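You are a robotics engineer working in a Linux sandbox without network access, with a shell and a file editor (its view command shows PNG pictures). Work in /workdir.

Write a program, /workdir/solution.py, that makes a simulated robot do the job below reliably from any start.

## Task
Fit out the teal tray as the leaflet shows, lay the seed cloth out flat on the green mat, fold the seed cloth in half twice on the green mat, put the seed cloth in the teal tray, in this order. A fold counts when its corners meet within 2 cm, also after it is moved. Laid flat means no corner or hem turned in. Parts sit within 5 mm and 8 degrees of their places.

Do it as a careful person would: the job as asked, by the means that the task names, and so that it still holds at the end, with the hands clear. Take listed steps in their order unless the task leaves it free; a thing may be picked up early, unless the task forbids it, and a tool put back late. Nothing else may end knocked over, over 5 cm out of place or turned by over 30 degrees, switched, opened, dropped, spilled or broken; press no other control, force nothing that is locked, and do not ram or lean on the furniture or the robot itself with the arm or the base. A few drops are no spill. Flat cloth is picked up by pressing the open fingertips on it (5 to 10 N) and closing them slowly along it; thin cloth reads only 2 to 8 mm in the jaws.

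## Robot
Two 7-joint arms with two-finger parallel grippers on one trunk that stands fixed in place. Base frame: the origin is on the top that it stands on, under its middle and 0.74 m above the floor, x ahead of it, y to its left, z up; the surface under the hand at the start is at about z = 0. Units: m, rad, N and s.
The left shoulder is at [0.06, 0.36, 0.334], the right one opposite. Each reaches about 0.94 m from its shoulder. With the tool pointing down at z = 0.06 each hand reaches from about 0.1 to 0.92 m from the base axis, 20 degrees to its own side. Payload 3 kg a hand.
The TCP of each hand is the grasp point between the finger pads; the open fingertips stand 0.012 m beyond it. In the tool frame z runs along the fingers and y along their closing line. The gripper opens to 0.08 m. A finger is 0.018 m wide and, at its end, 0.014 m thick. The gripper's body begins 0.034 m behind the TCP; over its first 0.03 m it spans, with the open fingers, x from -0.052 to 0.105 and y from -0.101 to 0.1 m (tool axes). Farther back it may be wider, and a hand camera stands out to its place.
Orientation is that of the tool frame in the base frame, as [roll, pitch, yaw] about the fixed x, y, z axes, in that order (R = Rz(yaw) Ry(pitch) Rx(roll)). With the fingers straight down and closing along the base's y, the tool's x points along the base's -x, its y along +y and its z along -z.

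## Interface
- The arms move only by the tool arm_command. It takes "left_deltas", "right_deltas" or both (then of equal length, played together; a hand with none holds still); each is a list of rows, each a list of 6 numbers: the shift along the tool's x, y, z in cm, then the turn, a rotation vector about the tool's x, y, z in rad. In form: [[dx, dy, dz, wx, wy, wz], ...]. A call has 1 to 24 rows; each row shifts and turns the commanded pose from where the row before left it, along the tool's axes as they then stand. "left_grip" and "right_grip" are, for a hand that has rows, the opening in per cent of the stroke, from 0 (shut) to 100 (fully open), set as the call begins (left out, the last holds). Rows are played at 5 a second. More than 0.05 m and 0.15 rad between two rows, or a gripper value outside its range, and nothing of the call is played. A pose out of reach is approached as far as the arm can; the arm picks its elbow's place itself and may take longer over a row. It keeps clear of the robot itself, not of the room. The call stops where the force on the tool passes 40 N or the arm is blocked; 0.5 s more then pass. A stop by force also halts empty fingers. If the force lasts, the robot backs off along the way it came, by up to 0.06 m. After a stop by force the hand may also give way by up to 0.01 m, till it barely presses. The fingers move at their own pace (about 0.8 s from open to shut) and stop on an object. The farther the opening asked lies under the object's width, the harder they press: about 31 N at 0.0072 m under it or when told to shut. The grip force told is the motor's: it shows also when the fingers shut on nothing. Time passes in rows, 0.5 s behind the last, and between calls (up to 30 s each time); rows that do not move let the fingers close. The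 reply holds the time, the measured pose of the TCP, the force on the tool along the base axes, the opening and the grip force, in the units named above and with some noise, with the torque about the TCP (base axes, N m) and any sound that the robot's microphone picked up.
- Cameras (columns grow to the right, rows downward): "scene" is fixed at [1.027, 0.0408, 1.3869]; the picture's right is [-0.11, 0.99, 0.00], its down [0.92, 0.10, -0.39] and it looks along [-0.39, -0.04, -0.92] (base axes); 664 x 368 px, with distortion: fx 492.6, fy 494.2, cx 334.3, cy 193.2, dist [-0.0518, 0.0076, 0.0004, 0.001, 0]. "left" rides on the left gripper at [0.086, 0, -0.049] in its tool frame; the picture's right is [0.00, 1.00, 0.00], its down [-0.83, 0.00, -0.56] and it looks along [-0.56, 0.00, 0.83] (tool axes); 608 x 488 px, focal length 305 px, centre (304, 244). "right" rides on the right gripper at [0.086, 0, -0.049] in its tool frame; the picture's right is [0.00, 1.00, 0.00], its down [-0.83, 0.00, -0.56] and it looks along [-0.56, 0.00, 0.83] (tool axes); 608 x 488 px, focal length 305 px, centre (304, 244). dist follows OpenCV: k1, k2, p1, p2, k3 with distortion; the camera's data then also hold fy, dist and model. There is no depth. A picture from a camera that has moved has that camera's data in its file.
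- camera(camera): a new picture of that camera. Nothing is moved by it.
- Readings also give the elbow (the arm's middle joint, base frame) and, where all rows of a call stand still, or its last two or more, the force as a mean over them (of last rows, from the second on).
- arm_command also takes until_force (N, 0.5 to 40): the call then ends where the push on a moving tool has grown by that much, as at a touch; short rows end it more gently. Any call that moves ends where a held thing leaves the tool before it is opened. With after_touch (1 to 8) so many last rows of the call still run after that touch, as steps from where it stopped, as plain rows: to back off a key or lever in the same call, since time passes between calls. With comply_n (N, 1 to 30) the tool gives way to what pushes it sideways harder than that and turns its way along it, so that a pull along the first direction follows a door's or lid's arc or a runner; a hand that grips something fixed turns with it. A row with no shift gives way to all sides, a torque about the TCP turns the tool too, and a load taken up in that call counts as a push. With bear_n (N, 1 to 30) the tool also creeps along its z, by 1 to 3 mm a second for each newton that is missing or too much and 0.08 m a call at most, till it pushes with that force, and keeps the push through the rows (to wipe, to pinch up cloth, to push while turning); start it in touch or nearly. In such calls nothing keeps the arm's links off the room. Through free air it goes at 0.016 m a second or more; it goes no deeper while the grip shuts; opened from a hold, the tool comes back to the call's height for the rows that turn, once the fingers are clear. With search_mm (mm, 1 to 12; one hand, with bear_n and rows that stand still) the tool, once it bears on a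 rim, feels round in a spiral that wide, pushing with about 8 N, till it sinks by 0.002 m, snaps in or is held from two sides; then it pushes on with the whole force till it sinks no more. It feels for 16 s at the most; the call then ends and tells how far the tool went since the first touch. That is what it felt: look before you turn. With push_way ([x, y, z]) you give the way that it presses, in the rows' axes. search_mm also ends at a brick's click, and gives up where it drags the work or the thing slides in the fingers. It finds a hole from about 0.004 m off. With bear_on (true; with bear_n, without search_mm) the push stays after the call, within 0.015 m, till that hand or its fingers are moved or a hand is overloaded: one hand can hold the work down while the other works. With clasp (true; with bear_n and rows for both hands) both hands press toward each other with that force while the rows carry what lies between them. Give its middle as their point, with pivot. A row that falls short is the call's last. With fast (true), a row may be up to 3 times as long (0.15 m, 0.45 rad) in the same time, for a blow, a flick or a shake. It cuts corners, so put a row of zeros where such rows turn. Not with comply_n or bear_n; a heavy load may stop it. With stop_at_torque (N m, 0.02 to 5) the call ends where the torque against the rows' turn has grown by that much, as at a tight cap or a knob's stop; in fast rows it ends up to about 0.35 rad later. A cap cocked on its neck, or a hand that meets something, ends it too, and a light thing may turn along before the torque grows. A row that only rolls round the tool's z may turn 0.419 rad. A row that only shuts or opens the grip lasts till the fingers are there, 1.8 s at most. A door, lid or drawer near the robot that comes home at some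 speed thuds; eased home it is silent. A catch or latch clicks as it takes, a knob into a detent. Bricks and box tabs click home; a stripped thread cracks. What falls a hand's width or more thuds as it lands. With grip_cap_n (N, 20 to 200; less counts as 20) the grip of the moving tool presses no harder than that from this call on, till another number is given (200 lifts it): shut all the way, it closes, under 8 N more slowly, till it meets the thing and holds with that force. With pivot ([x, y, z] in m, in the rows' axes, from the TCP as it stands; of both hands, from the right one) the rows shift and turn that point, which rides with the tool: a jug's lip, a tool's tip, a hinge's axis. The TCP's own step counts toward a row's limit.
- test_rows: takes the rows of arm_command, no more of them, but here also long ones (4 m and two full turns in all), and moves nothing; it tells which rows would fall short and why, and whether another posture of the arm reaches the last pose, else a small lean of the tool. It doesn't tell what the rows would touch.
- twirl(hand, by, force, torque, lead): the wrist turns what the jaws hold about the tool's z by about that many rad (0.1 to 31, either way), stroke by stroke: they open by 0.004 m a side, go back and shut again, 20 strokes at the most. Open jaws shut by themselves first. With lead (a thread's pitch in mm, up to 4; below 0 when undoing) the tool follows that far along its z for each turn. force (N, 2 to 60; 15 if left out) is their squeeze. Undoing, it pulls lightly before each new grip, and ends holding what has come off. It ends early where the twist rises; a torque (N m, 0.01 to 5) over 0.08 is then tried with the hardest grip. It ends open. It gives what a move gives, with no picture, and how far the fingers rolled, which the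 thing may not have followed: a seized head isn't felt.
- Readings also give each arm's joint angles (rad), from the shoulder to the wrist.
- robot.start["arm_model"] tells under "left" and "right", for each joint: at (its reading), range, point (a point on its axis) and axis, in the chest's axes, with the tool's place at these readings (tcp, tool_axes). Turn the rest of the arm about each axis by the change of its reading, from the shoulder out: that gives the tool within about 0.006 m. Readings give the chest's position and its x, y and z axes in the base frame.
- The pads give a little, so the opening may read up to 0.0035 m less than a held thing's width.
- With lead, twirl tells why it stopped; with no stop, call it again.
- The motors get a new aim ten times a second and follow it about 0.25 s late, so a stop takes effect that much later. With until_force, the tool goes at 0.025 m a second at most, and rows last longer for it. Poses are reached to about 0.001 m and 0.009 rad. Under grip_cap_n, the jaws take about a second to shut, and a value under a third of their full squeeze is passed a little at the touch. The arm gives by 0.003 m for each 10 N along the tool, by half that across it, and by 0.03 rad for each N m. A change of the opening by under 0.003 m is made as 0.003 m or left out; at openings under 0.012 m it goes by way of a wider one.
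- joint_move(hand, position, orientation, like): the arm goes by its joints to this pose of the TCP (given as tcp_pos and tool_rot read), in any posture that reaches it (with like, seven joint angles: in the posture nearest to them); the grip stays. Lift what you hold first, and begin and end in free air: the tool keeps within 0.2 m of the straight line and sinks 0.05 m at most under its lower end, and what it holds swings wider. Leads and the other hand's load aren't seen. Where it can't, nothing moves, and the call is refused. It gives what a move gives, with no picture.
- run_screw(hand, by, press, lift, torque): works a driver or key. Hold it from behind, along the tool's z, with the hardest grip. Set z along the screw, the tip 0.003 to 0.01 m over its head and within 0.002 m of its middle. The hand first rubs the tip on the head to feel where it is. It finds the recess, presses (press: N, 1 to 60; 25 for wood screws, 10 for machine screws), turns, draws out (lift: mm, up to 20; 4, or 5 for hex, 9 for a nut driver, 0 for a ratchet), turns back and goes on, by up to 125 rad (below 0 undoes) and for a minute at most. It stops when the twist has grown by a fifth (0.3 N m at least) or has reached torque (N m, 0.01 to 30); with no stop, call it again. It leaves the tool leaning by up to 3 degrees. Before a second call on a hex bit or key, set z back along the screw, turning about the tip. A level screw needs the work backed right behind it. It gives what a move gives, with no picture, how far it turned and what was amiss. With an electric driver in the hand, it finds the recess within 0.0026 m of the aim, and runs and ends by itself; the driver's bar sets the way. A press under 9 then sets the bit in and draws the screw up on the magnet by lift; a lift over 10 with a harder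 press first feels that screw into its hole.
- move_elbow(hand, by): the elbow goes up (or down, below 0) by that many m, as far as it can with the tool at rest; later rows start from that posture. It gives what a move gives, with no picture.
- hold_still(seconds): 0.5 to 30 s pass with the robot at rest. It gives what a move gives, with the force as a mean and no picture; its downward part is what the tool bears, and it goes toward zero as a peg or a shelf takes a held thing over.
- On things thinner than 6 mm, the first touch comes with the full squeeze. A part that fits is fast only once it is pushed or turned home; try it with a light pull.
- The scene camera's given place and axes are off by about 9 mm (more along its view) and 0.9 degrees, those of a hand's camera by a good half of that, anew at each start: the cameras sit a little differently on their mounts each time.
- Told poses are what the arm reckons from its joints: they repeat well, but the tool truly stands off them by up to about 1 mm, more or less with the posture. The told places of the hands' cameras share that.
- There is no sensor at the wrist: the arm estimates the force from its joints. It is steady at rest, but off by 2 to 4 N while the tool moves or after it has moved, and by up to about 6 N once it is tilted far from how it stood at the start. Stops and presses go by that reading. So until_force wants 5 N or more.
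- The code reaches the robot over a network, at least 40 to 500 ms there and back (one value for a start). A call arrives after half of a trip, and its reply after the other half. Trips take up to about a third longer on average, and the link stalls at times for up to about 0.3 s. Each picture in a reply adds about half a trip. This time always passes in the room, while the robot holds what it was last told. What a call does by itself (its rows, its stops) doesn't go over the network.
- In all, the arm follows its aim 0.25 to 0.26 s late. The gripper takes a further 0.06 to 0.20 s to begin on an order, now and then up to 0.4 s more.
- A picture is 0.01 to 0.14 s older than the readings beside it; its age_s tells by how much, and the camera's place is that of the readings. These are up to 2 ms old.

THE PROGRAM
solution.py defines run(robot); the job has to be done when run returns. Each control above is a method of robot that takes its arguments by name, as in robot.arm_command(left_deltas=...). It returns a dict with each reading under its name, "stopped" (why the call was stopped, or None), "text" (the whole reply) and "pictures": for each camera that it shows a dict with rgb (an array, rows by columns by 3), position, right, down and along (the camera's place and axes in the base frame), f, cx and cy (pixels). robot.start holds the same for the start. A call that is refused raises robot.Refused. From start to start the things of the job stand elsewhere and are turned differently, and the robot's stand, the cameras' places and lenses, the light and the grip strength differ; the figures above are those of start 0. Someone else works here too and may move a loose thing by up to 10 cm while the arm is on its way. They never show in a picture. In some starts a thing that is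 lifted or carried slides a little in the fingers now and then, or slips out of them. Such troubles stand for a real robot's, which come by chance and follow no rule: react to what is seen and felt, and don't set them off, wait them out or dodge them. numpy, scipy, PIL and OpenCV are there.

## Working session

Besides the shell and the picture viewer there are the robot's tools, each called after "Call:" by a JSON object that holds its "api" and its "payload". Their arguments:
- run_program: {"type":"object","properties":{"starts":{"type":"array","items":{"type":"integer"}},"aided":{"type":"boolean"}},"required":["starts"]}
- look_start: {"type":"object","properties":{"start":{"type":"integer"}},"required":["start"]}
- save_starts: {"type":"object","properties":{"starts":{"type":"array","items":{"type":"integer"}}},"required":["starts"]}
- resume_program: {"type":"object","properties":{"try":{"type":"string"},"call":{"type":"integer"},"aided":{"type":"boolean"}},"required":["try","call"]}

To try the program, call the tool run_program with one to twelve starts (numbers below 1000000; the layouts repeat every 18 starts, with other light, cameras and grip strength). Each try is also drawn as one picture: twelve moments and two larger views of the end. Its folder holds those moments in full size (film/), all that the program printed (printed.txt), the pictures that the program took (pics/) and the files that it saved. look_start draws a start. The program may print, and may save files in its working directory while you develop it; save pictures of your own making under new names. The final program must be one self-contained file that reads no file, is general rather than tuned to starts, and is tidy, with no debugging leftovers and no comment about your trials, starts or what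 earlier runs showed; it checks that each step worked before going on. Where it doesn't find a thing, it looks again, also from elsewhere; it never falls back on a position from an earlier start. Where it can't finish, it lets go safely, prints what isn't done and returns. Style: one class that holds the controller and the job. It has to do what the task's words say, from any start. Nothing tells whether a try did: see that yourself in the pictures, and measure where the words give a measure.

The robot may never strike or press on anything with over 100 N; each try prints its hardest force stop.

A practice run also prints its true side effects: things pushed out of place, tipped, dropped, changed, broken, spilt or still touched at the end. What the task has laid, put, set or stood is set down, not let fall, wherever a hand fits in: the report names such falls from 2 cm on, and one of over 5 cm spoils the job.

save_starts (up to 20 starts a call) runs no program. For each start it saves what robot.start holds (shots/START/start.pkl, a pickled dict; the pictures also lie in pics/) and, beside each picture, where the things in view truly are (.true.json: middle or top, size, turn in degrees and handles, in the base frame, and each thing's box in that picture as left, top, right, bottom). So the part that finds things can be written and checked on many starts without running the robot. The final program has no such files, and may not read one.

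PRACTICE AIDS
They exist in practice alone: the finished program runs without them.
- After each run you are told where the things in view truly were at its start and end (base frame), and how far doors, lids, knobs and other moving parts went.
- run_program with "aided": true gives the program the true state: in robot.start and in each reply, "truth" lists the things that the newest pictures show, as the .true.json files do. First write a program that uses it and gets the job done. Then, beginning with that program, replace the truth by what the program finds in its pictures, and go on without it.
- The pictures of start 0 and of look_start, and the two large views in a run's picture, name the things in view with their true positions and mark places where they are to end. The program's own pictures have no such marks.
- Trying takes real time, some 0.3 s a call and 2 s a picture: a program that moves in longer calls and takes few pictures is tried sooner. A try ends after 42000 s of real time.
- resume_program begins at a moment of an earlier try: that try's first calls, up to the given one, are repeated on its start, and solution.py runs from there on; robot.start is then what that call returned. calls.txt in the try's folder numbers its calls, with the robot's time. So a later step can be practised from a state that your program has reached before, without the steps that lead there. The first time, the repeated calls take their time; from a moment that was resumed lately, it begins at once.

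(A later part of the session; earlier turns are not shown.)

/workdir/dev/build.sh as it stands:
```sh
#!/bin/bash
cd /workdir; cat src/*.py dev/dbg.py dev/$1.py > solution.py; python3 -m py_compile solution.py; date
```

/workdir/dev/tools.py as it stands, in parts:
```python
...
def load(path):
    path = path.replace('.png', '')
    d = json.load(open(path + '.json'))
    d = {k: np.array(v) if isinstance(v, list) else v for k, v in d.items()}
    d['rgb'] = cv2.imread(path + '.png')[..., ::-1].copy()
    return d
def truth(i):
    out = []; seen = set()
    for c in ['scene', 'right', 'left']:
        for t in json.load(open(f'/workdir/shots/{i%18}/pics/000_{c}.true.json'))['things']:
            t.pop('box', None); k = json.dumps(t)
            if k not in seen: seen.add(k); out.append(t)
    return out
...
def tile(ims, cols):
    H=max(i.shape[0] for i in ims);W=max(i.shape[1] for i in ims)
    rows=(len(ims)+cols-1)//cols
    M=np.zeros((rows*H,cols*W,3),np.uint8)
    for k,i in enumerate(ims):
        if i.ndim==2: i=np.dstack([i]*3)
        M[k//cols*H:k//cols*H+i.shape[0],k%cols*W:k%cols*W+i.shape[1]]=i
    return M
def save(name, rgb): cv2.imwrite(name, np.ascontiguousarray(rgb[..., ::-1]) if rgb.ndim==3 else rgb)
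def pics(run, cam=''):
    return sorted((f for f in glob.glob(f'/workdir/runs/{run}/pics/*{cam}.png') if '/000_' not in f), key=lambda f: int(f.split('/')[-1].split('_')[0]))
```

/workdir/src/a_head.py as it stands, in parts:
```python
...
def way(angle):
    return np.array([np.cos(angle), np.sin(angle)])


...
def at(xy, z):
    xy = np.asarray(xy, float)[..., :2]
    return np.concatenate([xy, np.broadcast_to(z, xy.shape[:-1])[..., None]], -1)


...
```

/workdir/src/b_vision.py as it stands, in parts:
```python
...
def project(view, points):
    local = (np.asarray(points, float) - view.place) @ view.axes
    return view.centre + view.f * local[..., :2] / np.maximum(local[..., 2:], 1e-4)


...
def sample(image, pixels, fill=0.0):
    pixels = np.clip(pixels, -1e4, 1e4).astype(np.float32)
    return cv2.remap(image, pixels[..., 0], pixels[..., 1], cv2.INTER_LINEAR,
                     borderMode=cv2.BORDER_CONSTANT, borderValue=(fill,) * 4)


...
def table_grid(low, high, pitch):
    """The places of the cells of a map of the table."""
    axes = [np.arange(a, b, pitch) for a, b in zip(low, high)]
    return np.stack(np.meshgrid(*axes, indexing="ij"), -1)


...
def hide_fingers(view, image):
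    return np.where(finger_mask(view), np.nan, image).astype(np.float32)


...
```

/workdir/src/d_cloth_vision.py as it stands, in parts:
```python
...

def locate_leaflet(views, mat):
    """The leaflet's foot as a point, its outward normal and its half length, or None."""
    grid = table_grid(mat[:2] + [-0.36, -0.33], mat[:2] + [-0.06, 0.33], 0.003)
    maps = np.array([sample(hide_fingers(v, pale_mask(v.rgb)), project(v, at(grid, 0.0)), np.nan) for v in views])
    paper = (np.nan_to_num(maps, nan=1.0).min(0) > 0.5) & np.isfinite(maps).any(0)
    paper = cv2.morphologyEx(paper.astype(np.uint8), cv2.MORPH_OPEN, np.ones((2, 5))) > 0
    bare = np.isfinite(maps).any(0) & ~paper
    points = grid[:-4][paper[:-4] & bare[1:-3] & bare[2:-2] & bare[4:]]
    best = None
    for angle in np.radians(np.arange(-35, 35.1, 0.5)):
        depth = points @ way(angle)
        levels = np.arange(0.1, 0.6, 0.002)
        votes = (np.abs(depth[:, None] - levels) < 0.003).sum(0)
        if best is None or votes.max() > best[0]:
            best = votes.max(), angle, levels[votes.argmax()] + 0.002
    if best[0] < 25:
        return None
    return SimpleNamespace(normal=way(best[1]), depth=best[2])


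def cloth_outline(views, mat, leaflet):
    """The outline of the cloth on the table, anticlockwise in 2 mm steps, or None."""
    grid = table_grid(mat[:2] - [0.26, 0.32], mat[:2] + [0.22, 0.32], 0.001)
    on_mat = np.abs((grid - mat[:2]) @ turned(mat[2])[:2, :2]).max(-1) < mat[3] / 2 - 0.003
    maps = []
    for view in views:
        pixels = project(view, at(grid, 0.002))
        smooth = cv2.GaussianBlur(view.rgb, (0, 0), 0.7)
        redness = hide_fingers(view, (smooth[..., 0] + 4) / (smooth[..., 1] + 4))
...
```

```bash
cd /workdir && cat dev/t_cl.py dev/t_cal.py dev/mont.py && python3 - <<'E'
import sys; sys.path.insert(0,'dev')
from tools import *
ims=[]
for s in (6,7,17):
    for c in ('left','right'):
        ims.append(load(pics(f'006_start{s}',c)[3])['rgb'])
save('v/a.png',tile(ims,2))
for s in (6,7,17):
    print([t for t in truth(s) if 'leaf' in t['name']][:1])
E
```

```text
import sys,time,os; sys.path.insert(0,'/workdir/dev')
from tools import *
exec(open('/workdir/solution.py').read())
cal=pickle.load(open('/workdir/dev/cal006.pkl','rb'))
os.chdir('/tmp')
ims=[]
for i in cal:
    g,mo,mat=cal[i]
    job=SproutingTrayJob(SimpleNamespace(start=pickle.load(open(f'/workdir/shots/{i}/start.pkl','rb'))))
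    job.mat=mat; V=[]
    for h,f in (('left','013_left'),('right','014_right')):
        v=make_view(load(pics(f'006_start{i}',h)[3]),h); v.rgb*=g[h]; V.append(remounted(v,mo[h]))
    job._views=V
    t=time.time()
    job.leaflet=locate_leaflet(V,mat)
    e=cloth_outline(V,mat,job.leaflet)
    lf=[t for t in truth(i) if t['name']=='leaflet']
    print(i,job.leaflet and (np.degrees(heading(job.leaflet.normal)),job.leaflet.depth), [(t['yaw']-90, way(np.radians(t['yaw']-90))@t['centre'][:2]+0.0965) for t in lf],time.time()-t)
    SHOW(job,e); ims.append(cv2.imread('show_%02d.png'%_N[0]))
cv2.imwrite('/workdir/v/a.png',cv2.resize(tile(ims,4),None,fx=0.8,fy=0.8))
import sys,time; sys.path.insert(0,'/workdir/dev')
from tools import *
exec(open('/workdir/src/a_head.py').read()+open('/workdir/src/b_vision.py').read())
np.set_printoptions(precision=1,suppress=True,linewidth=200)
out={}
for i in [0, 1, 3, 4, 5, 6, 7, 8, 9, 10, 12, 17]:
    fs=sorted(f for f in glob.glob(f'/workdir/runs/006_start{i}/pics/*.png') if '000_' not in f and 'scene' not in f)[:12]
    V=[make_view(load(f),'left' if 'left' in f else 'right') for f in fs]
    t=time.time()
    m=locate_mat(V[:2])
    g,mo,mat,share=calibrate(V[:6],m)
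    t=time.time()-t
    g2,mo2,mat2,share2=calibrate(V[:2]+V[4:8]+V[8:10],m)
    print(i,m*1000,mat*1000,'%.2f %.1fs'%(share,t),mo['left']*1000,mo['right']*1000)
    print('                 diff',(mat2-mat)*1000,(mo2['left']-mo['left'])*1000,(mo2['right']-mo['right'])*1000)
    out[i]=(g,mo,mat)
pickle.dump(out,open('/workdir/dev/cal006.pkl','wb'))
import sys,cv2,numpy as np
out=sys.argv[1]; cols=int(sys.argv[2]); sc=float(sys.argv[3])
ims=[]
for f in sys.argv[4:]:
    i=cv2.imread(f)
    i=cv2.resize(i,None,fx=sc,fy=sc,interpolation=cv2.INTER_CUBIC if sc>1 else cv2.INTER_AREA)
    cv2.putText(i,'/'.join(f.split('/')[-3:]).replace('/pics','').replace('.png',''),(3,14),0,0.5,(0,0,255),1)
    ims.append(i)
H=max(i.shape[0] for i in ims);W=max(i.shape[1] for i in ims)
rows=(len(ims)+cols-1)//cols
M=np.zeros((rows*H,cols*W,3),np.uint8)
for k,i in enumerate(ims): M[k//cols*H:k//cols*H+i.shape[0],k%cols*W:k%cols*W+i.shape[1]]=i
cv2.imwrite(out,M)
[]
[{'name': 'leaflet', 'centre': [0.195, -0.077, 0.133], 'size': [0.42, 0.193, 0.265], 'yaw': 90.0, 'tilt': 0, 'foot_top_z': [0.0, 0.265]}]
[{'name': 'leaflet', 'centre': [0.189, 0.063, 0.133], 'size': [0.42, 0.193, 0.265], 'yaw': 84.0, 'tilt': 0, 'foot_top_z': [0.0, 0.265]}]
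```

View /workdir/v/a.png

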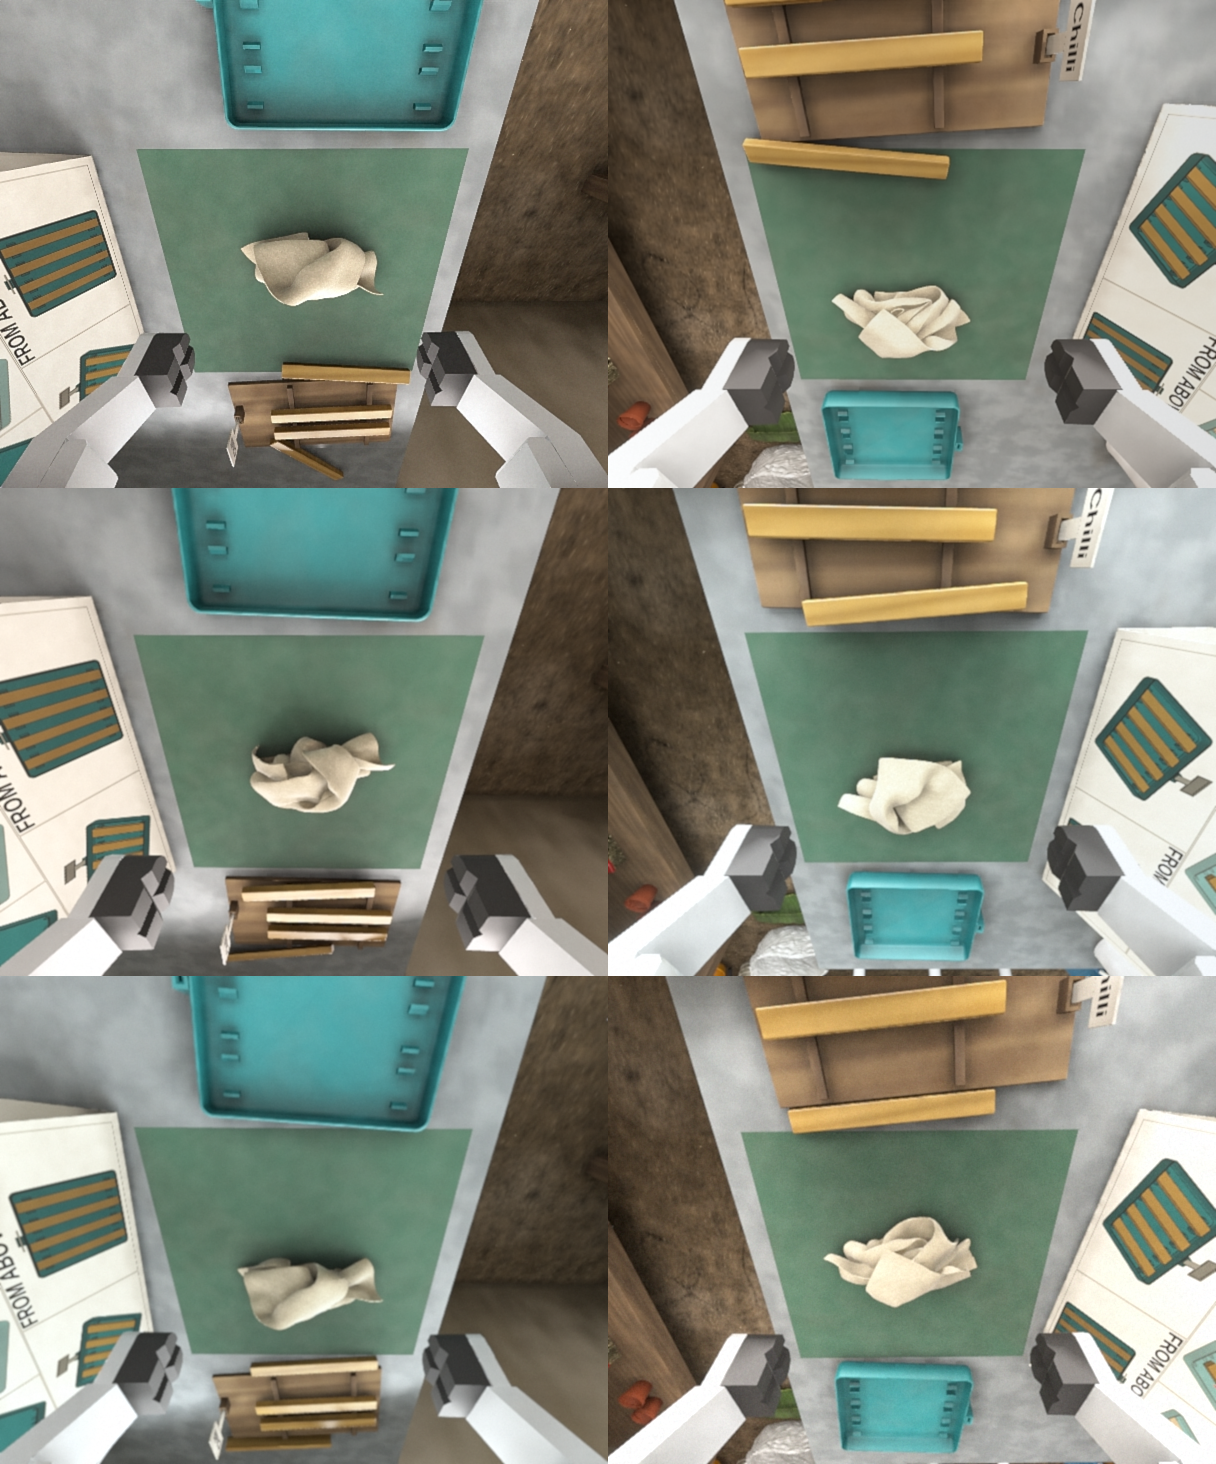

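```bash
cd /workdir && python3 - <<'E'
import re
s=open('src/d_cloth_vision.py').read()
a=s.index('def locate_leaflet'); b=s.index('def cloth_outline')
s=s[:a]+'''def locate_leaflet(views, mat):
    """The line of the leaflet's foot, as its outward normal and its distance along that, or None."""
    grid = table_grid(mat[:2] + [-0.36, -0.26], mat[:2] + [-0.08, 0.26], 0.002)
    falls = []
    for view in views:
        light = hide_fingers(view, np.log(cv2.GaussianBlur(view.rgb[..., 0], (0, 0), 1.0) + 4))
        light = sample(light, project(view, at(grid, 0.0)), np.nan)
        falls.append(np.clip((light[:-4] - light[4:]) / 0.15, -1, 1))
    fall = np.nan_to_num(np.fmin.reduce(falls))
    points = grid[2:-2]
    off_mat_edge = np.abs((points - mat[:2]) @ way(mat[2]) + mat[3] / 2) > 0.007
    points, fall = points[(fall > 0.3) & off_mat_edge], fall[(fall > 0.3) & off_mat_edge]
    lines = []
    for angle in np.radians(np.arange(-35, 35.1, 0.5)):
        votes = np.convolve(np.histogram(points @ way(angle), 250, (0.1, 0.6), weights=fall)[0], np.ones(4), "same")
        lines.append((votes.max(), angle, 0.1 + 0.002 * votes.argmax()))
    votes, angle, depth = max(lines)
    return SimpleNamespace(normal=way(angle), depth=depth) if votes > 200 else None


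'''+s[b:]
open('src/d_cloth_vision.py','w').write(s)
E
dev/build.sh r_flat && python3 dev/t_cl.py
```

```text
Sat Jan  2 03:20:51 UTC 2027
0 (np.float64(-13.5), np.float64(0.28200000000000003)) [(-13.0, np.float64(0.2856744172389261))] 0.09608173370361328
1 (np.float64(9.5), np.float64(0.272)) [] 0.09744048118591309
3 (np.float64(1.5000000000000002), np.float64(0.29200000000000004)) [] 0.08294844627380371
4 (np.float64(-5.0), np.float64(0.262)) [] 0.07866406440734863
5 (np.float64(4.5), np.float64(0.268)) [] 0.08614635467529297
6 (np.float64(-2.5), np.float64(0.26)) [] 0.08116984367370605
7 (np.float64(0.0), np.float64(0.29000000000000004)) [(0.0, np.float64(0.2915))] 0.07820320129394531
8 (np.float64(-9.0), np.float64(0.29000000000000004)) [(-9.0, np.float64(0.2933720385224919))] 0.0777127742767334
9 (np.float64(0.5), np.float64(0.254)) [(1.0, np.float64(0.2592482930268071))] 0.07958722114562988
10 (np.float64(-2.5), np.float64(0.274)) [] 0.07866477966308594
12 (np.float64(-6.5), np.float64(0.30800000000000005)) [(-7.0, np.float64(0.31330849373083247))] 0.07680964469909668
17 (np.float64(-6.5), np.float64(0.274)) [(-6.0, np.float64(0.27787934503874145))] 0.08216738700866699
```

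```bash
cd /workdir && sed -i 's/0.1 + 0.002 \* votes.argmax()))/0.104 + 0.002 * votes.argmax()))/' src/d_cloth_vision.py && dev/build.sh r_flat
```

```text
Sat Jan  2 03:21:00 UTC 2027
```

Call:
{"api": "run_program", "payload": {"starts": [0,1,3,4,5,7,9,10], "aided": true}}

```text
start 0: the program ran to its end; ended at 133 s after 76 calls; force stops 0; side effects: none; picture: runs/007_start0/film.png
truly, at the start (base frame, m): teal tray middle [0.513, 0.325, 0.016], turned 94.0 degrees; bamboo lath middle [0.463, -0.451, 0.012], turned 130.0 degrees; bamboo lath middle [0.539, -0.345, 0.022], turned 89.0 degrees; bamboo lath middle [0.54, -0.291, 0.022], turned 89.0 degrees; bamboo lath middle [0.484, -0.207, 0.01], turned -92.0 degrees; seed cloth middle [0.461, -0.041, 0.025], its own corners [[0.562, -0.03, 0.008], [0.491, -0.025, 0.001], [0.372, -0.034, 0.001], [0.482, -0.079, 0.03]], 14% lying open; green mat top [0.51, 0.005, 0.0], turned 90.0 degrees; teal tray top [0.519, 0.325, 0.016], turned 94.0 degrees; parts board middle [0.51, -0.318, 0.014], turned 89.0 degrees; leaflet middle [0.202, 0.034, 0.133], turned 77.0 degrees
truly, at the end (base frame, m): teal tray middle [0.513, 0.325, 0.016], turned 94.0 degrees; bamboo lath middle [0.463, -0.451, 0.012], turned 130.0 degrees; bamboo lath middle [0.539, -0.345, 0.022], turned 89.0 degrees; bamboo lath middle [0.54, -0.291, 0.022], turned 89.0 degrees; bamboo lath middle [0.484, -0.207, 0.01], turned -92.0 degrees; white seed label middle [0.371, -0.285, 0.049], turned 89.0 degrees; seed cloth middle [0.617, -0.074, 0.014], its own corners [[0.552, -0.121, 0.001], [0.485, -0.063, 0.01], [0.683, 0.111, 0.001], [0.553, -0.121, 0.003]], 32% lying open; green mat top [0.51, 0.005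, 0.0], turned 90.0 degrees; teal tray top [0.519, 0.325, 0.016], turned 94.0 degrees; parts board middle [0.51, -0.318, 0.014], turned 89.0 degrees; leaflet middle [0.202, 0.034, 0.133], turned 77.0 degrees

start 1: the program ran to its end; ended at 146 s after 76 calls; force stops 3, the hardest at 97 N; side effects: none; picture: runs/007_start1/film.png
truly, at the start (base frame, m): teal tray middle [0.537, 0.33, 0.016], turned 84.0 degrees; bamboo lath middle [0.475, -0.436, 0.006], turned -90.0 degrees; bamboo lath middle [0.56, -0.337, 0.022], turned 90.0 degrees; bamboo lath middle [0.56, -0.283, 0.022], turned 90.0 degrees; bamboo lath middle [0.457, -0.2, 0.01], turned 90.0 degrees; white seed label middle [0.391, -0.28, 0.049], turned 90.0 degrees; seed cloth middle [0.449, -0.056, 0.022], its own corners [[0.538, -0.081, 0.011], [0.474, -0.035, 0.001], [0.375, -0.03, 0.001], [0.477, -0.103, 0.001]], 15% lying open; green mat top [0.51, 0.005, 0.0], turned 90.0 degrees; teal tray top [0.544, 0.33, 0.016], turned 84.0 degrees; parts board middle [0.53, -0.31, 0.014], turned 90.0 degrees
truly, at the end (base frame, m): teal tray middle [0.545, 0.318, 0.016], turned 79.0 degrees; bamboo lath middle [0.475, -0.436, 0.006], turned -90.0 degrees; bamboo lath middle [0.56, -0.337, 0.022], turned 90.0 degrees; bamboo lath middle [0.56, -0.283, 0.022], turned 90.0 degrees; bamboo lath middle [0.457, -0.2, 0.01], turned 90.0 degrees; white seed label middle [0.391, -0.28, 0.049], turned 90.0 degrees; seed cloth middle [0.582, -0.048, 0.013], its own corners [[0.556, 0.005, 0.02], [0.625, -0.121, 0.028], [0.503, 0.065, 0.001], [0.534, -0.011, 0.001]], 32% lying open; green mat top [0.51, 0.005, 0.0], turned 90.0 degrees; teal tray top [0.552, 0.317, 0.016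], turned 79.0 degrees; parts board middle [0.53, -0.31, 0.014], turned 90.0 degrees; leaflet middle [0.187, -0.035, 0.133], turned 99.0 degrees

start 3: the program ran to its end; ended at 137 s after 77 calls; force stops 2, the hardest at 59 N; side effects: none; picture: runs/007_start3/film.png
truly, at the start (base frame, m): teal tray middle [0.552, 0.326, 0.016], turned 78.0 degrees; bamboo lath middle [0.406, -0.376, 0.018], turned 65.0 degrees; bamboo lath middle [0.549, -0.34, 0.022], turned 79.0 degrees; bamboo lath middle [0.559, -0.287, 0.022], turned 79.0 degrees; bamboo lath middle [0.586, -0.208, 0.015], turned -88.0 degrees; white seed label middle [0.393, -0.252, 0.049], turned 79.0 degrees; seed cloth middle [0.453, -0.013, 0.026], its own corners [[0.55, 0.013, 0.021], [0.487, 0.009, 0.001], [0.355, -0.012, 0.001], [0.481, -0.047, 0.016]], 15% lying open; green mat top [0.51, 0.005, 0.0], turned 90.0 degrees; teal tray top [0.559, 0.324, 0.016], turned 78.0 degrees; parts board middle [0.524, -0.308, 0.014], turned 79.0 degrees
truly, at the end (base frame, m): teal tray middle [0.547, 0.338, 0.016], turned 79.0 degrees; bamboo lath middle [0.406, -0.376, 0.018], turned 65.0 degrees; bamboo lath middle [0.549, -0.34, 0.022], turned 79.0 degrees; bamboo lath middle [0.559, -0.287, 0.022], turned 79.0 degrees; bamboo lath middle [0.586, -0.208, 0.015], turned -88.0 degrees; white seed label middle [0.393, -0.252, 0.049], turned 79.0 degrees; seed cloth middle [0.629, 0.013, 0.006], its own corners [[0.508, -0.013, 0.001], [0.635, 0.177, 0.003], [0.513, 0.005, 0.001], [0.738, -0.147, 0.022]], 44% lying open; green mat top [0.51, 0.005, 0.0], turned 90.0 degrees; teal tray top [0.553, 0.337, 0.016], turned 79.0 degrees; parts board middle [0.524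, -0.308, 0.014], turned 79.0 degrees; leaflet middle [0.197, 0.028, 0.133], turned 91.0 degrees

start 4: the program ran to its end; ended at 161 s after 76 calls; force stops 1, the hardest at 40 N; side effects: none; picture: runs/007_start4/film.png
truly, at the start (base frame, m): teal tray middle [0.522, 0.372, 0.016], turned 94.0 degrees; bamboo lath middle [0.356, -0.233, 0.006], turned 4.0 degrees; bamboo lath middle [0.56, -0.287, 0.022], turned 90.0 degrees; bamboo lath middle [0.56, -0.233, 0.022], turned 90.0 degrees; bamboo lath middle [0.577, -0.146, 0.012], turned 175.0 degrees; white seed label middle [0.391, -0.23, 0.049], turned 90.0 degrees; seed cloth middle [0.447, 0.104, 0.026], its own corners [[0.55, 0.122, 0.013], [0.466, 0.117, 0.001], [0.357, 0.12, 0.001], [0.464, 0.063, 0.04]], 15% lying open; green mat top [0.51, 0.055, 0.0], turned 90.0 degrees; teal tray top [0.528, 0.372, 0.016], turned 94.0 degrees; parts board middle [0.53, -0.26, 0.014], turned 90.0 degrees
truly, at the end (base frame, m): teal tray middle [0.522, 0.372, 0.016], turned 94.0 degrees; bamboo lath middle [0.356, -0.233, 0.006], turned 4.0 degrees; bamboo lath middle [0.56, -0.287, 0.022], turned 90.0 degrees; bamboo lath middle [0.56, -0.233, 0.022], turned 90.0 degrees; bamboo lath middle [0.577, -0.146, 0.012], turned 175.0 degrees; white seed label middle [0.391, -0.23, 0.049], turned 90.0 degrees; seed cloth middle [0.571, 0.049, 0.008], its own corners [[0.669, -0.103, 0.018], [0.452, -0.104, 0.012], [0.463, 0.179, 0.001], [0.663, 0.191, 0.031]], 67% lying open; green mat top [0.51, 0.055, 0.0], turned 90.0 degrees; teal tray top [0.528, 0.372, 0.016], turned 94.0 degrees; parts board middle [0.53, -0.26, 0.014], turned 90.0 degrees; leaflet middle [0.176, 0.078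, 0.133], turned 85.0 degrees

start 5: the program ran to its end; ended at 135 s after 76 calls; force stops 0; side effects: none; picture: runs/007_start5/film.png
truly, at the start (base frame, m): teal tray middle [0.509, 0.225, 0.016], turned 83.0 degrees; bamboo lath middle [0.424, -0.535, 0.011], turned 61.0 degrees; bamboo lath middle [0.519, -0.441, 0.022], turned 84.0 degrees; bamboo lath middle [0.525, -0.387, 0.022], turned 84.0 degrees; bamboo lath middle [0.422, -0.312, 0.019], turned -98.0 degrees; white seed label middle [0.357, -0.366, 0.049], turned 84.0 degrees; seed cloth middle [0.474, -0.092, 0.021], its own corners [[0.575, -0.084, 0.012], [0.502, -0.07, 0.001], [0.387, -0.08, 0.001], [0.489, -0.13, 0.001]], 17% lying open; green mat top [0.51, -0.095, 0.0], turned 90.0 degrees; teal tray top [0.515, 0.224, 0.016], turned 83.0 degrees; parts board middle [0.492, -0.411, 0.014], turned 84.0 degrees
truly, at the end (base frame, m): teal tray middle [0.509, 0.225, 0.016], turned 83.0 degrees; bamboo lath middle [0.424, -0.535, 0.011], turned 61.0 degrees; bamboo lath middle [0.519, -0.441, 0.022], turned 84.0 degrees; bamboo lath middle [0.525, -0.387, 0.022], turned 84.0 degrees; bamboo lath middle [0.422, -0.312, 0.019], turned -98.0 degrees; white seed label middle [0.357, -0.366, 0.049], turned 84.0 degrees; seed cloth middle [0.605, -0.074, 0.005], its own corners [[0.494, 0.11, 0.004], [0.624, 0.017, 0.018], [0.671, -0.258, 0.016], [0.494, -0.137, 0.001]], 68% lying open; green mat top [0.51, -0.095, 0.0], turned 90.0 degrees; teal tray top [0.515, 0.224, 0.016], turned 83.0 degrees; parts board middle [0.492, -0.411, 0.014], turned 84.0 degrees; leaflet middle [0.183, -0.076, 0.133], turned 94.0 degrees

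start 7: the program ran to its end; ended at 136 s after 76 calls; force stops 0; side effects: none; picture: runs/007_start7/film.png
truly, at the start (base frame, m): teal tray middle [0.508, 0.233, 0.016], turned 88.0 degrees; bamboo lath middle [0.456, -0.515, 0.018], turned 108.0 degrees; bamboo lath middle [0.548, -0.435, 0.022], turned 89.0 degrees; bamboo lath middle [0.549, -0.381, 0.022], turned 89.0 degrees; bamboo lath middle [0.512, -0.314, 0.022], turned 94.0 degrees; white seed label middle [0.381, -0.374, 0.049], turned 89.0 degrees; seed cloth middle [0.515, -0.073, 0.024], its own corners [[0.618, -0.055, 0.026], [0.548, -0.05, 0.001], [0.447, -0.044, 0.001], [0.551, -0.106, 0.001]], 15% lying open; green mat top [0.51, -0.095, 0.0], turned 90.0 degrees; teal tray top [0.515, 0.232, 0.016], turned 88.0 degrees; parts board middle [0.519, -0.408, 0.014], turned 89.0 degrees; leaflet middle [0.195, -0.077, 0.133], turned 90.0 degrees
truly, at the end (base frame, m): teal tray middle [0.508, 0.233, 0.016], turned 88.0 degrees; bamboo lath middle [0.456, -0.515, 0.018], turned 108.0 degrees; bamboo lath middle [0.548, -0.435, 0.022], turned 89.0 degrees; bamboo lath middle [0.549, -0.381, 0.022], turned 89.0 degrees; bamboo lath middle [0.512, -0.314, 0.022], turned 94.0 degrees; white seed label middle [0.381, -0.374, 0.049], turned 89.0 degrees; seed cloth middle [0.539, -0.088, 0.012], its own corners [[0.676, 0.064, 0.013], [0.456, -0.054, 0.004], [0.456, -0.211, 0.002], [0.459, -0.059, 0.002]], 32% lying open; green mat top [0.51, -0.095, 0.0], turned 90.0 degrees; teal tray top [0.515, 0.232, 0.016], turned 88.0 degrees; parts board middle [0.519, -0.408, 0.014], turned 89.0 degrees; leaflet middle [0.195, -0.077, 0.133], turned 90.0 degrees

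start 9: the program ran to its end; ended at 135 s after 77 calls; force stops 0; side effects: none; picture: runs/007_start9/film.png
truly, at the start (base frame, m): teal tray middle [0.514, 0.329, 0.016], turned 95.0 degrees; bamboo lath middle [0.581, -0.47, 0.011], turned -138.0 degrees; bamboo lath middle [0.539, -0.342, 0.022], turned 90.0 degrees; bamboo lath middle [0.539, -0.288, 0.022], turned 90.0 degrees; bamboo lath middle [0.509, -0.213, 0.016], turned 76.0 degrees; white seed label middle [0.37, -0.286, 0.049], turned 90.0 degrees; seed cloth middle [0.452, -0.017, 0.021], its own corners [[0.558, -0.043, 0.018], [0.473, -0.025, 0.001], [0.359, -0.014, 0.001], [0.484, -0.042, 0.034]], 17% lying open; green mat top [0.51, 0.005, 0.0], turned 90.0 degrees; teal tray top [0.521, 0.33, 0.016], turned 95.0 degrees; parts board middle [0.509, -0.315, 0.014], turned 90.0 degrees; leaflet middle [0.163, -0.013, 0.133], turned 91.0 degrees
truly, at the end (base frame, m): teal tray middle [0.514, 0.329, 0.016], turned 95.0 degrees; bamboo lath middle [0.581, -0.47, 0.011], turned -138.0 degrees; bamboo lath middle [0.539, -0.342, 0.022], turned 90.0 degrees; bamboo lath middle [0.539, -0.288, 0.022], turned 90.0 degrees; bamboo lath middle [0.509, -0.213, 0.016], turned 76.0 degrees; white seed label middle [0.37, -0.286, 0.049], turned 90.0 degrees; seed cloth middle [0.621, 0.024, 0.01], its own corners [[0.634, -0.146, 0.025], [0.565, -0.018, 0.002], [0.585, 0.123, 0.006], [0.647, 0.151, 0.04]], 35% lying open; green mat top [0.51, 0.005, 0.0], turned 90.0 degrees; teal tray top [0.521, 0.33, 0.016], turned 95.0 degrees; parts board middle [0.509, -0.315, 0.014], turned 90.0 degrees; leaflet middle [0.163, -0.013, 0.133], turned 91.0 degrees

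start 10: the program ran to its end; ended at 151 s after 76 calls; force stops 1, the hardest at 52 N; side effects: none; picture: runs/007_start10/film.png
truly, at the start (base frame, m): teal tray middle [0.533, 0.38, 0.016], turned 90.0 degrees; bamboo lath middle [0.497, -0.38, 0.006], turned -90.0 degrees; bamboo lath middle [0.56, -0.287, 0.022], turned 90.0 degrees; bamboo lath middle [0.56, -0.233, 0.022], turned 90.0 degrees; bamboo lath middle [0.326, -0.303, 0.006], turned -13.0 degrees; white seed label middle [0.391, -0.23, 0.049], turned 90.0 degrees; seed cloth middle [0.478, 0.079, 0.027], its own corners [[0.579, 0.058, 0.011], [0.503, 0.089, 0.001], [0.398, 0.093, 0.001], [0.481, 0.034, 0.029]], 14% lying open; teal tray top [0.54, 0.38, 0.016], turned 90.0 degrees; parts board middle [0.53, -0.26, 0.014], turned 90.0 degrees
truly, at the end (base frame, m): teal tray middle [0.533, 0.38, 0.016], turned 90.0 degrees; bamboo lath middle [0.497, -0.38, 0.006], turned -90.0 degrees; bamboo lath middle [0.56, -0.287, 0.022], turned 90.0 degrees; bamboo lath middle [0.56, -0.233, 0.022], turned 90.0 degrees; bamboo lath middle [0.326, -0.303, 0.006], turned -13.0 degrees; white seed label middle [0.391, -0.23, 0.049], turned 90.0 degrees; seed cloth middle [0.468, 0.211, 0.014], its own corners [[0.496, 0.129, 0.001], [0.367, 0.222, 0.019], [0.638, 0.278, 0.047], [0.357, 0.24, 0.018]], 24% lying open; green mat top [0.51, 0.055, 0.0], turned 90.0 degrees; teal tray top [0.54, 0.38, 0.016], turned 90.0 degrees; parts board middle [0.53, -0.26, 0.014], turned 90.0 degrees; leaflet middle [0.183, 0.067, 0.133], turned 87.0 degrees
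```

```bash
cd /workdir && python3 dev/mont.py v/a.png 6 0.6 runs/007_start{0,1,3,4}/show_*.png && python3 dev/mont.py v/b.png 6 0.6 runs/007_start{5,7,9,10}/show_*.png; cat runs/007_start1/log.txt; cat runs/007_start4/log.txt
```

```text
   corners [[538, -81, 11], [474, -35, 1], [375, -30, 1], [477, -103, 1]] 0.15 0.06
show 1  area 0.13 open 0.15
  25.5 pinch     l [509 363 300] F[ 0 -1  0] w80.2 g0 | r [515 -73  16] F[-2  0  7] w4.6 g13 |  rt52
  27.2 lifted    l [509 364 300] F[ 0 -1  0] w80.2 g0 | r [514 -74  54] F[-1  1 -1] w3.4 g21 |  rt60
   corners [[687, -156, 3], [610, 35, 3], [481, -54, 1], [614, -138, 1]] 0.24 0.05
show 2  area 0.24 open 0.24
  49.9 pinch     l [509 364 300] F[-1 -2  3] w80.2 g0 | r [ 669 -142   13] F[-2  1  6] w2.7 g21 |  rt140
  50.9 lifted    l [509 364 300] F[-1 -2  2] w80.2 g0 | r [ 668 -143   50] F[-2  1  0] w2.7 g21 |  rt147
   corners [[680, -156, 5], [568, 52, 1], [433, 17, 1], [512, 88, 25]] 0.26 0.05
show 3  area 0.26 open 0.26
  73.2 pinch     l [450   3  15] F[ 1 -2  8] w3.8 g21 | r [ 662 -141   13] F[-3  3  6] w2.7 g20 |  rt250
  75.1 lifted    l [449   3  54] F[ 1 -2  2] w3.8 g21 | r [ 661 -141   50] F[-2  2 -1] w2.7 g21 |  rt262
  79.6 up        l [381 132 359] F[-1  0  1] w3.8 g21 | r [ 381 -122  359] F[-2  1  1] w2.7 g22 |  rt297
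  82.6 stretched l [381 175 360] F[ 0 -5  2] w3.8 g21 | r [ 381 -166  359] F[-1  3  0] w2.7 g21 | stopped in row 6 (left hand): the force on the tool changed by as much as was asked; the commanded pose now li rt320
  86.9 laid      l [660 172  20] F[-1 -3  2] w3.8 g21 | r [ 660 -164   20] F[-3  3  0] w2.7 g21 |  rt359
   corners [[694, -165, 1], [563, -48, 1], [666, 189, 1], [630, 116, 1]] 0.48 0.044
show 4  area 0.51 open 0.48
 101.4 pinch     l [610 150  17] F[-1 -2  6] w11.0 g21 | r [ 692 -146   13] F[-6 -2  8] w10.3 g21 |  rt415
 102.6 lifted    l [608 150  54] F[-1  0  3] w9.9 g20 | r [ 692 -145   48] F[ 0  0 -1] w10.3 g21 |  rt422
 106.3 up        l [379 156 358] F[-1 -1  1] w9.9 g19 | r [ 379 -148  355] F[-3  1  0] w10.6 g21 |  rt444
 109.0 stretched l [379 208 359] F[-1 -2  1] w9.9 g20 | r [ 379 -199  355] F[0 0 0] w0.0 g17 | stopped in row 6 (right hand): the held thing left the tool; the commanded pose is now the measured one rt458
 113.0 laid      l [635 203  48] F[-2 -2  1] w9.9 g20 | r [ 634 -196   44] F[-3  0 -2] w0.0 g16 | stopped in row 16 (left hand): the force on the tool passed its limit at 48 N (the readings are from after the rt482
   corners [[426, 101, 2], [371, 255, 1], [632, 255, 5], [466, 235, 5]] 0.29 0.06
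show 5  area 0.40 open 0.29
 129.7 pinch     l [626 249  25] F[ 1 -1  6] w0.0 g16 | r [361 206  17] F[-1  0  6] w3.4 g21 |  rt548
 130.9 lifted    l [625 250  62] F[0 0 1] w0.0 g16 | r [361 206  53] F[-3  0  0] w3.4 g21 |  rt558
   corners [[556, 5, 20], [625, -121, 28], [503, 65, 1], [534, -11, 1]] 0.32 0.054
show 6  area 0.33 open 0.32
   corners [[550, 122, 13], [466, 117, 1], [357, 120, 1], [464, 63, 40]] 0.15 0.078
show 1  area 0.13 open 0.15
  28.8 pinch     l [510 414 300] F[ 0 -1  0] w79.9 g0 | r [527 119  14] F[ 1 -1  8] w3.6 g37 |  rt60
  30.1 lifted    l [510 414 300] F[0 0 0] w79.9 g0 | r [526 118  51] F[2 0 1] w3.4 g37 |  rt67
   corners [[690, -95, 36], [585, -63, 1], [406, 96, 1], [566, 118, 26]] 0.27 0.061
show 2  area 0.25 open 0.27
  54.4 pinch     l [412  77  12] F[0 0 1] w11.5 g24 | r [558 -67  15] F[-1  0  3] w3.4 g4 | stopped in row 1 (left hand): the force on the tool passed its limit at 40 N (the readings are from after the  rt163
  55.7 lifted    l [411  77  52] F[-1  0  0] w10.1 g36 | r [557 -67  54] F[-1  0  0] w2.2 g37 |  rt172
  59.0 up        l [379 158 360] F[-2  0 -1] w3.8 g14 | r [380 -48 359] F[-1  0  0] w2.2 g36 |  rt191
  61.9 stretched l [379 196 360] F[ 0 -4 -1] w3.6 g14 | r [380 -85 360] F[-1  2  1] w2.2 g37 | stopped in row 5 (left hand): the force on the tool changed by as much as was asked; the commanded pose now li rt209
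  66.2 laid      l [660 191  19] F[-2 -1  0] w3.6 g13 | r [660 -80  20] F[ 2 -1  3] w2.2 g37 |  rt233
   corners [[453, -100, 4], [624, -96, 2], [673, 204, 1], [484, 214, 1]] 0.71 0.025
show 3  area 0.78 open 0.71
  82.2 pinch     l [497 194  14] F[-2  0  6] w0.0 g29 | r [467 -84  14] F[2 2 6] w2.2 g37 |  rt280
  83.3 lifted    l [496 195  50] F[-1 -1 -1] w0.0 g29 | r [466 -86  51] F[ 1  0 -1] w2.2 g37 |  rt284
   corners [[682, -98, 17], [503, 39, 1], [468, 190, 7], [479, 24, 1]] 0.36 0.035
show 4  area 0.37 open 0.36
 112.0 pinch     l [560 113  16] F[ 0 -2  7] w2.6 g9 | r [660 -81  12] F[-1 -1  6] w2.4 g37 |  rt399
 113.1 lifted    l [558 114  52] F[-2 -2  0] w2.4 g7 | r [658 -81  50] F[0 1 2] w2.4 g37 |  rt406
 117.5 up        l [380 164 358] F[ 0 -1 -1] w2.2 g7 | r [380 -55 359] F[ 2  0 -2] w2.4 g37 |  rt429
 119.2 stretched l [380 172 358] F[ 0 -4  0] w2.6 g8 | r [380 -64 359] F[-1  1  0] w2.4 g36 | stopped in row 2 (right hand): the force on the tool changed by as much as was asked; the commanded pose now l rt438
 123.6 laid      l [659 171  20] F[-3 -2  3] w2.4 g7 | r [660 -58  21] F[1 2 0] w2.4 g37 |  rt466
   corners [[671, -63, 23], [543, 107, 1], [558, 258, 16], [494, 172, 1]] 0.36 0.043
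show 5  area 0.38 open 0.36
 141.1 pinch     l [514 170  13] F[-2 -1  7] w2.2 g37 | r [668 -37  12] F[ 1 -1  8] w2.6 g37 |  rt520
 142.4 lifted    l [513 170  50] F[ 0 -2 -1] w2.2 g37 | r [668 -37  50] F[0 0 1] w2.6 g37 |  rt528
 146.7 up        l [380 186 358] F[-2  0  0] w2.2 g37 | r [380 -72 358] F[ 3 -1  0] w2.6 g36 |  rt553
 148.3 stretched l [382 191 358] F[-2 -3  0] w2.2 g37 | r [380 -78 359] F[2 4 1] w2.6 g37 | stopped in row 2 (left hand): the force on the tool changed by as much as was asked; the commanded pose now li rt563
 153.4 laid      l [657 187  20] F[-2 -3  0] w2.2 g37 | r [660 -78  20] F[2 3 1] w2.6 g37 |  rt594
   corners [[669, -103, 18], [452, -104, 12], [463, 179, 1], [663, 191, 31]] 0.67 0.037
show 6  area 0.73 open 0.67
```

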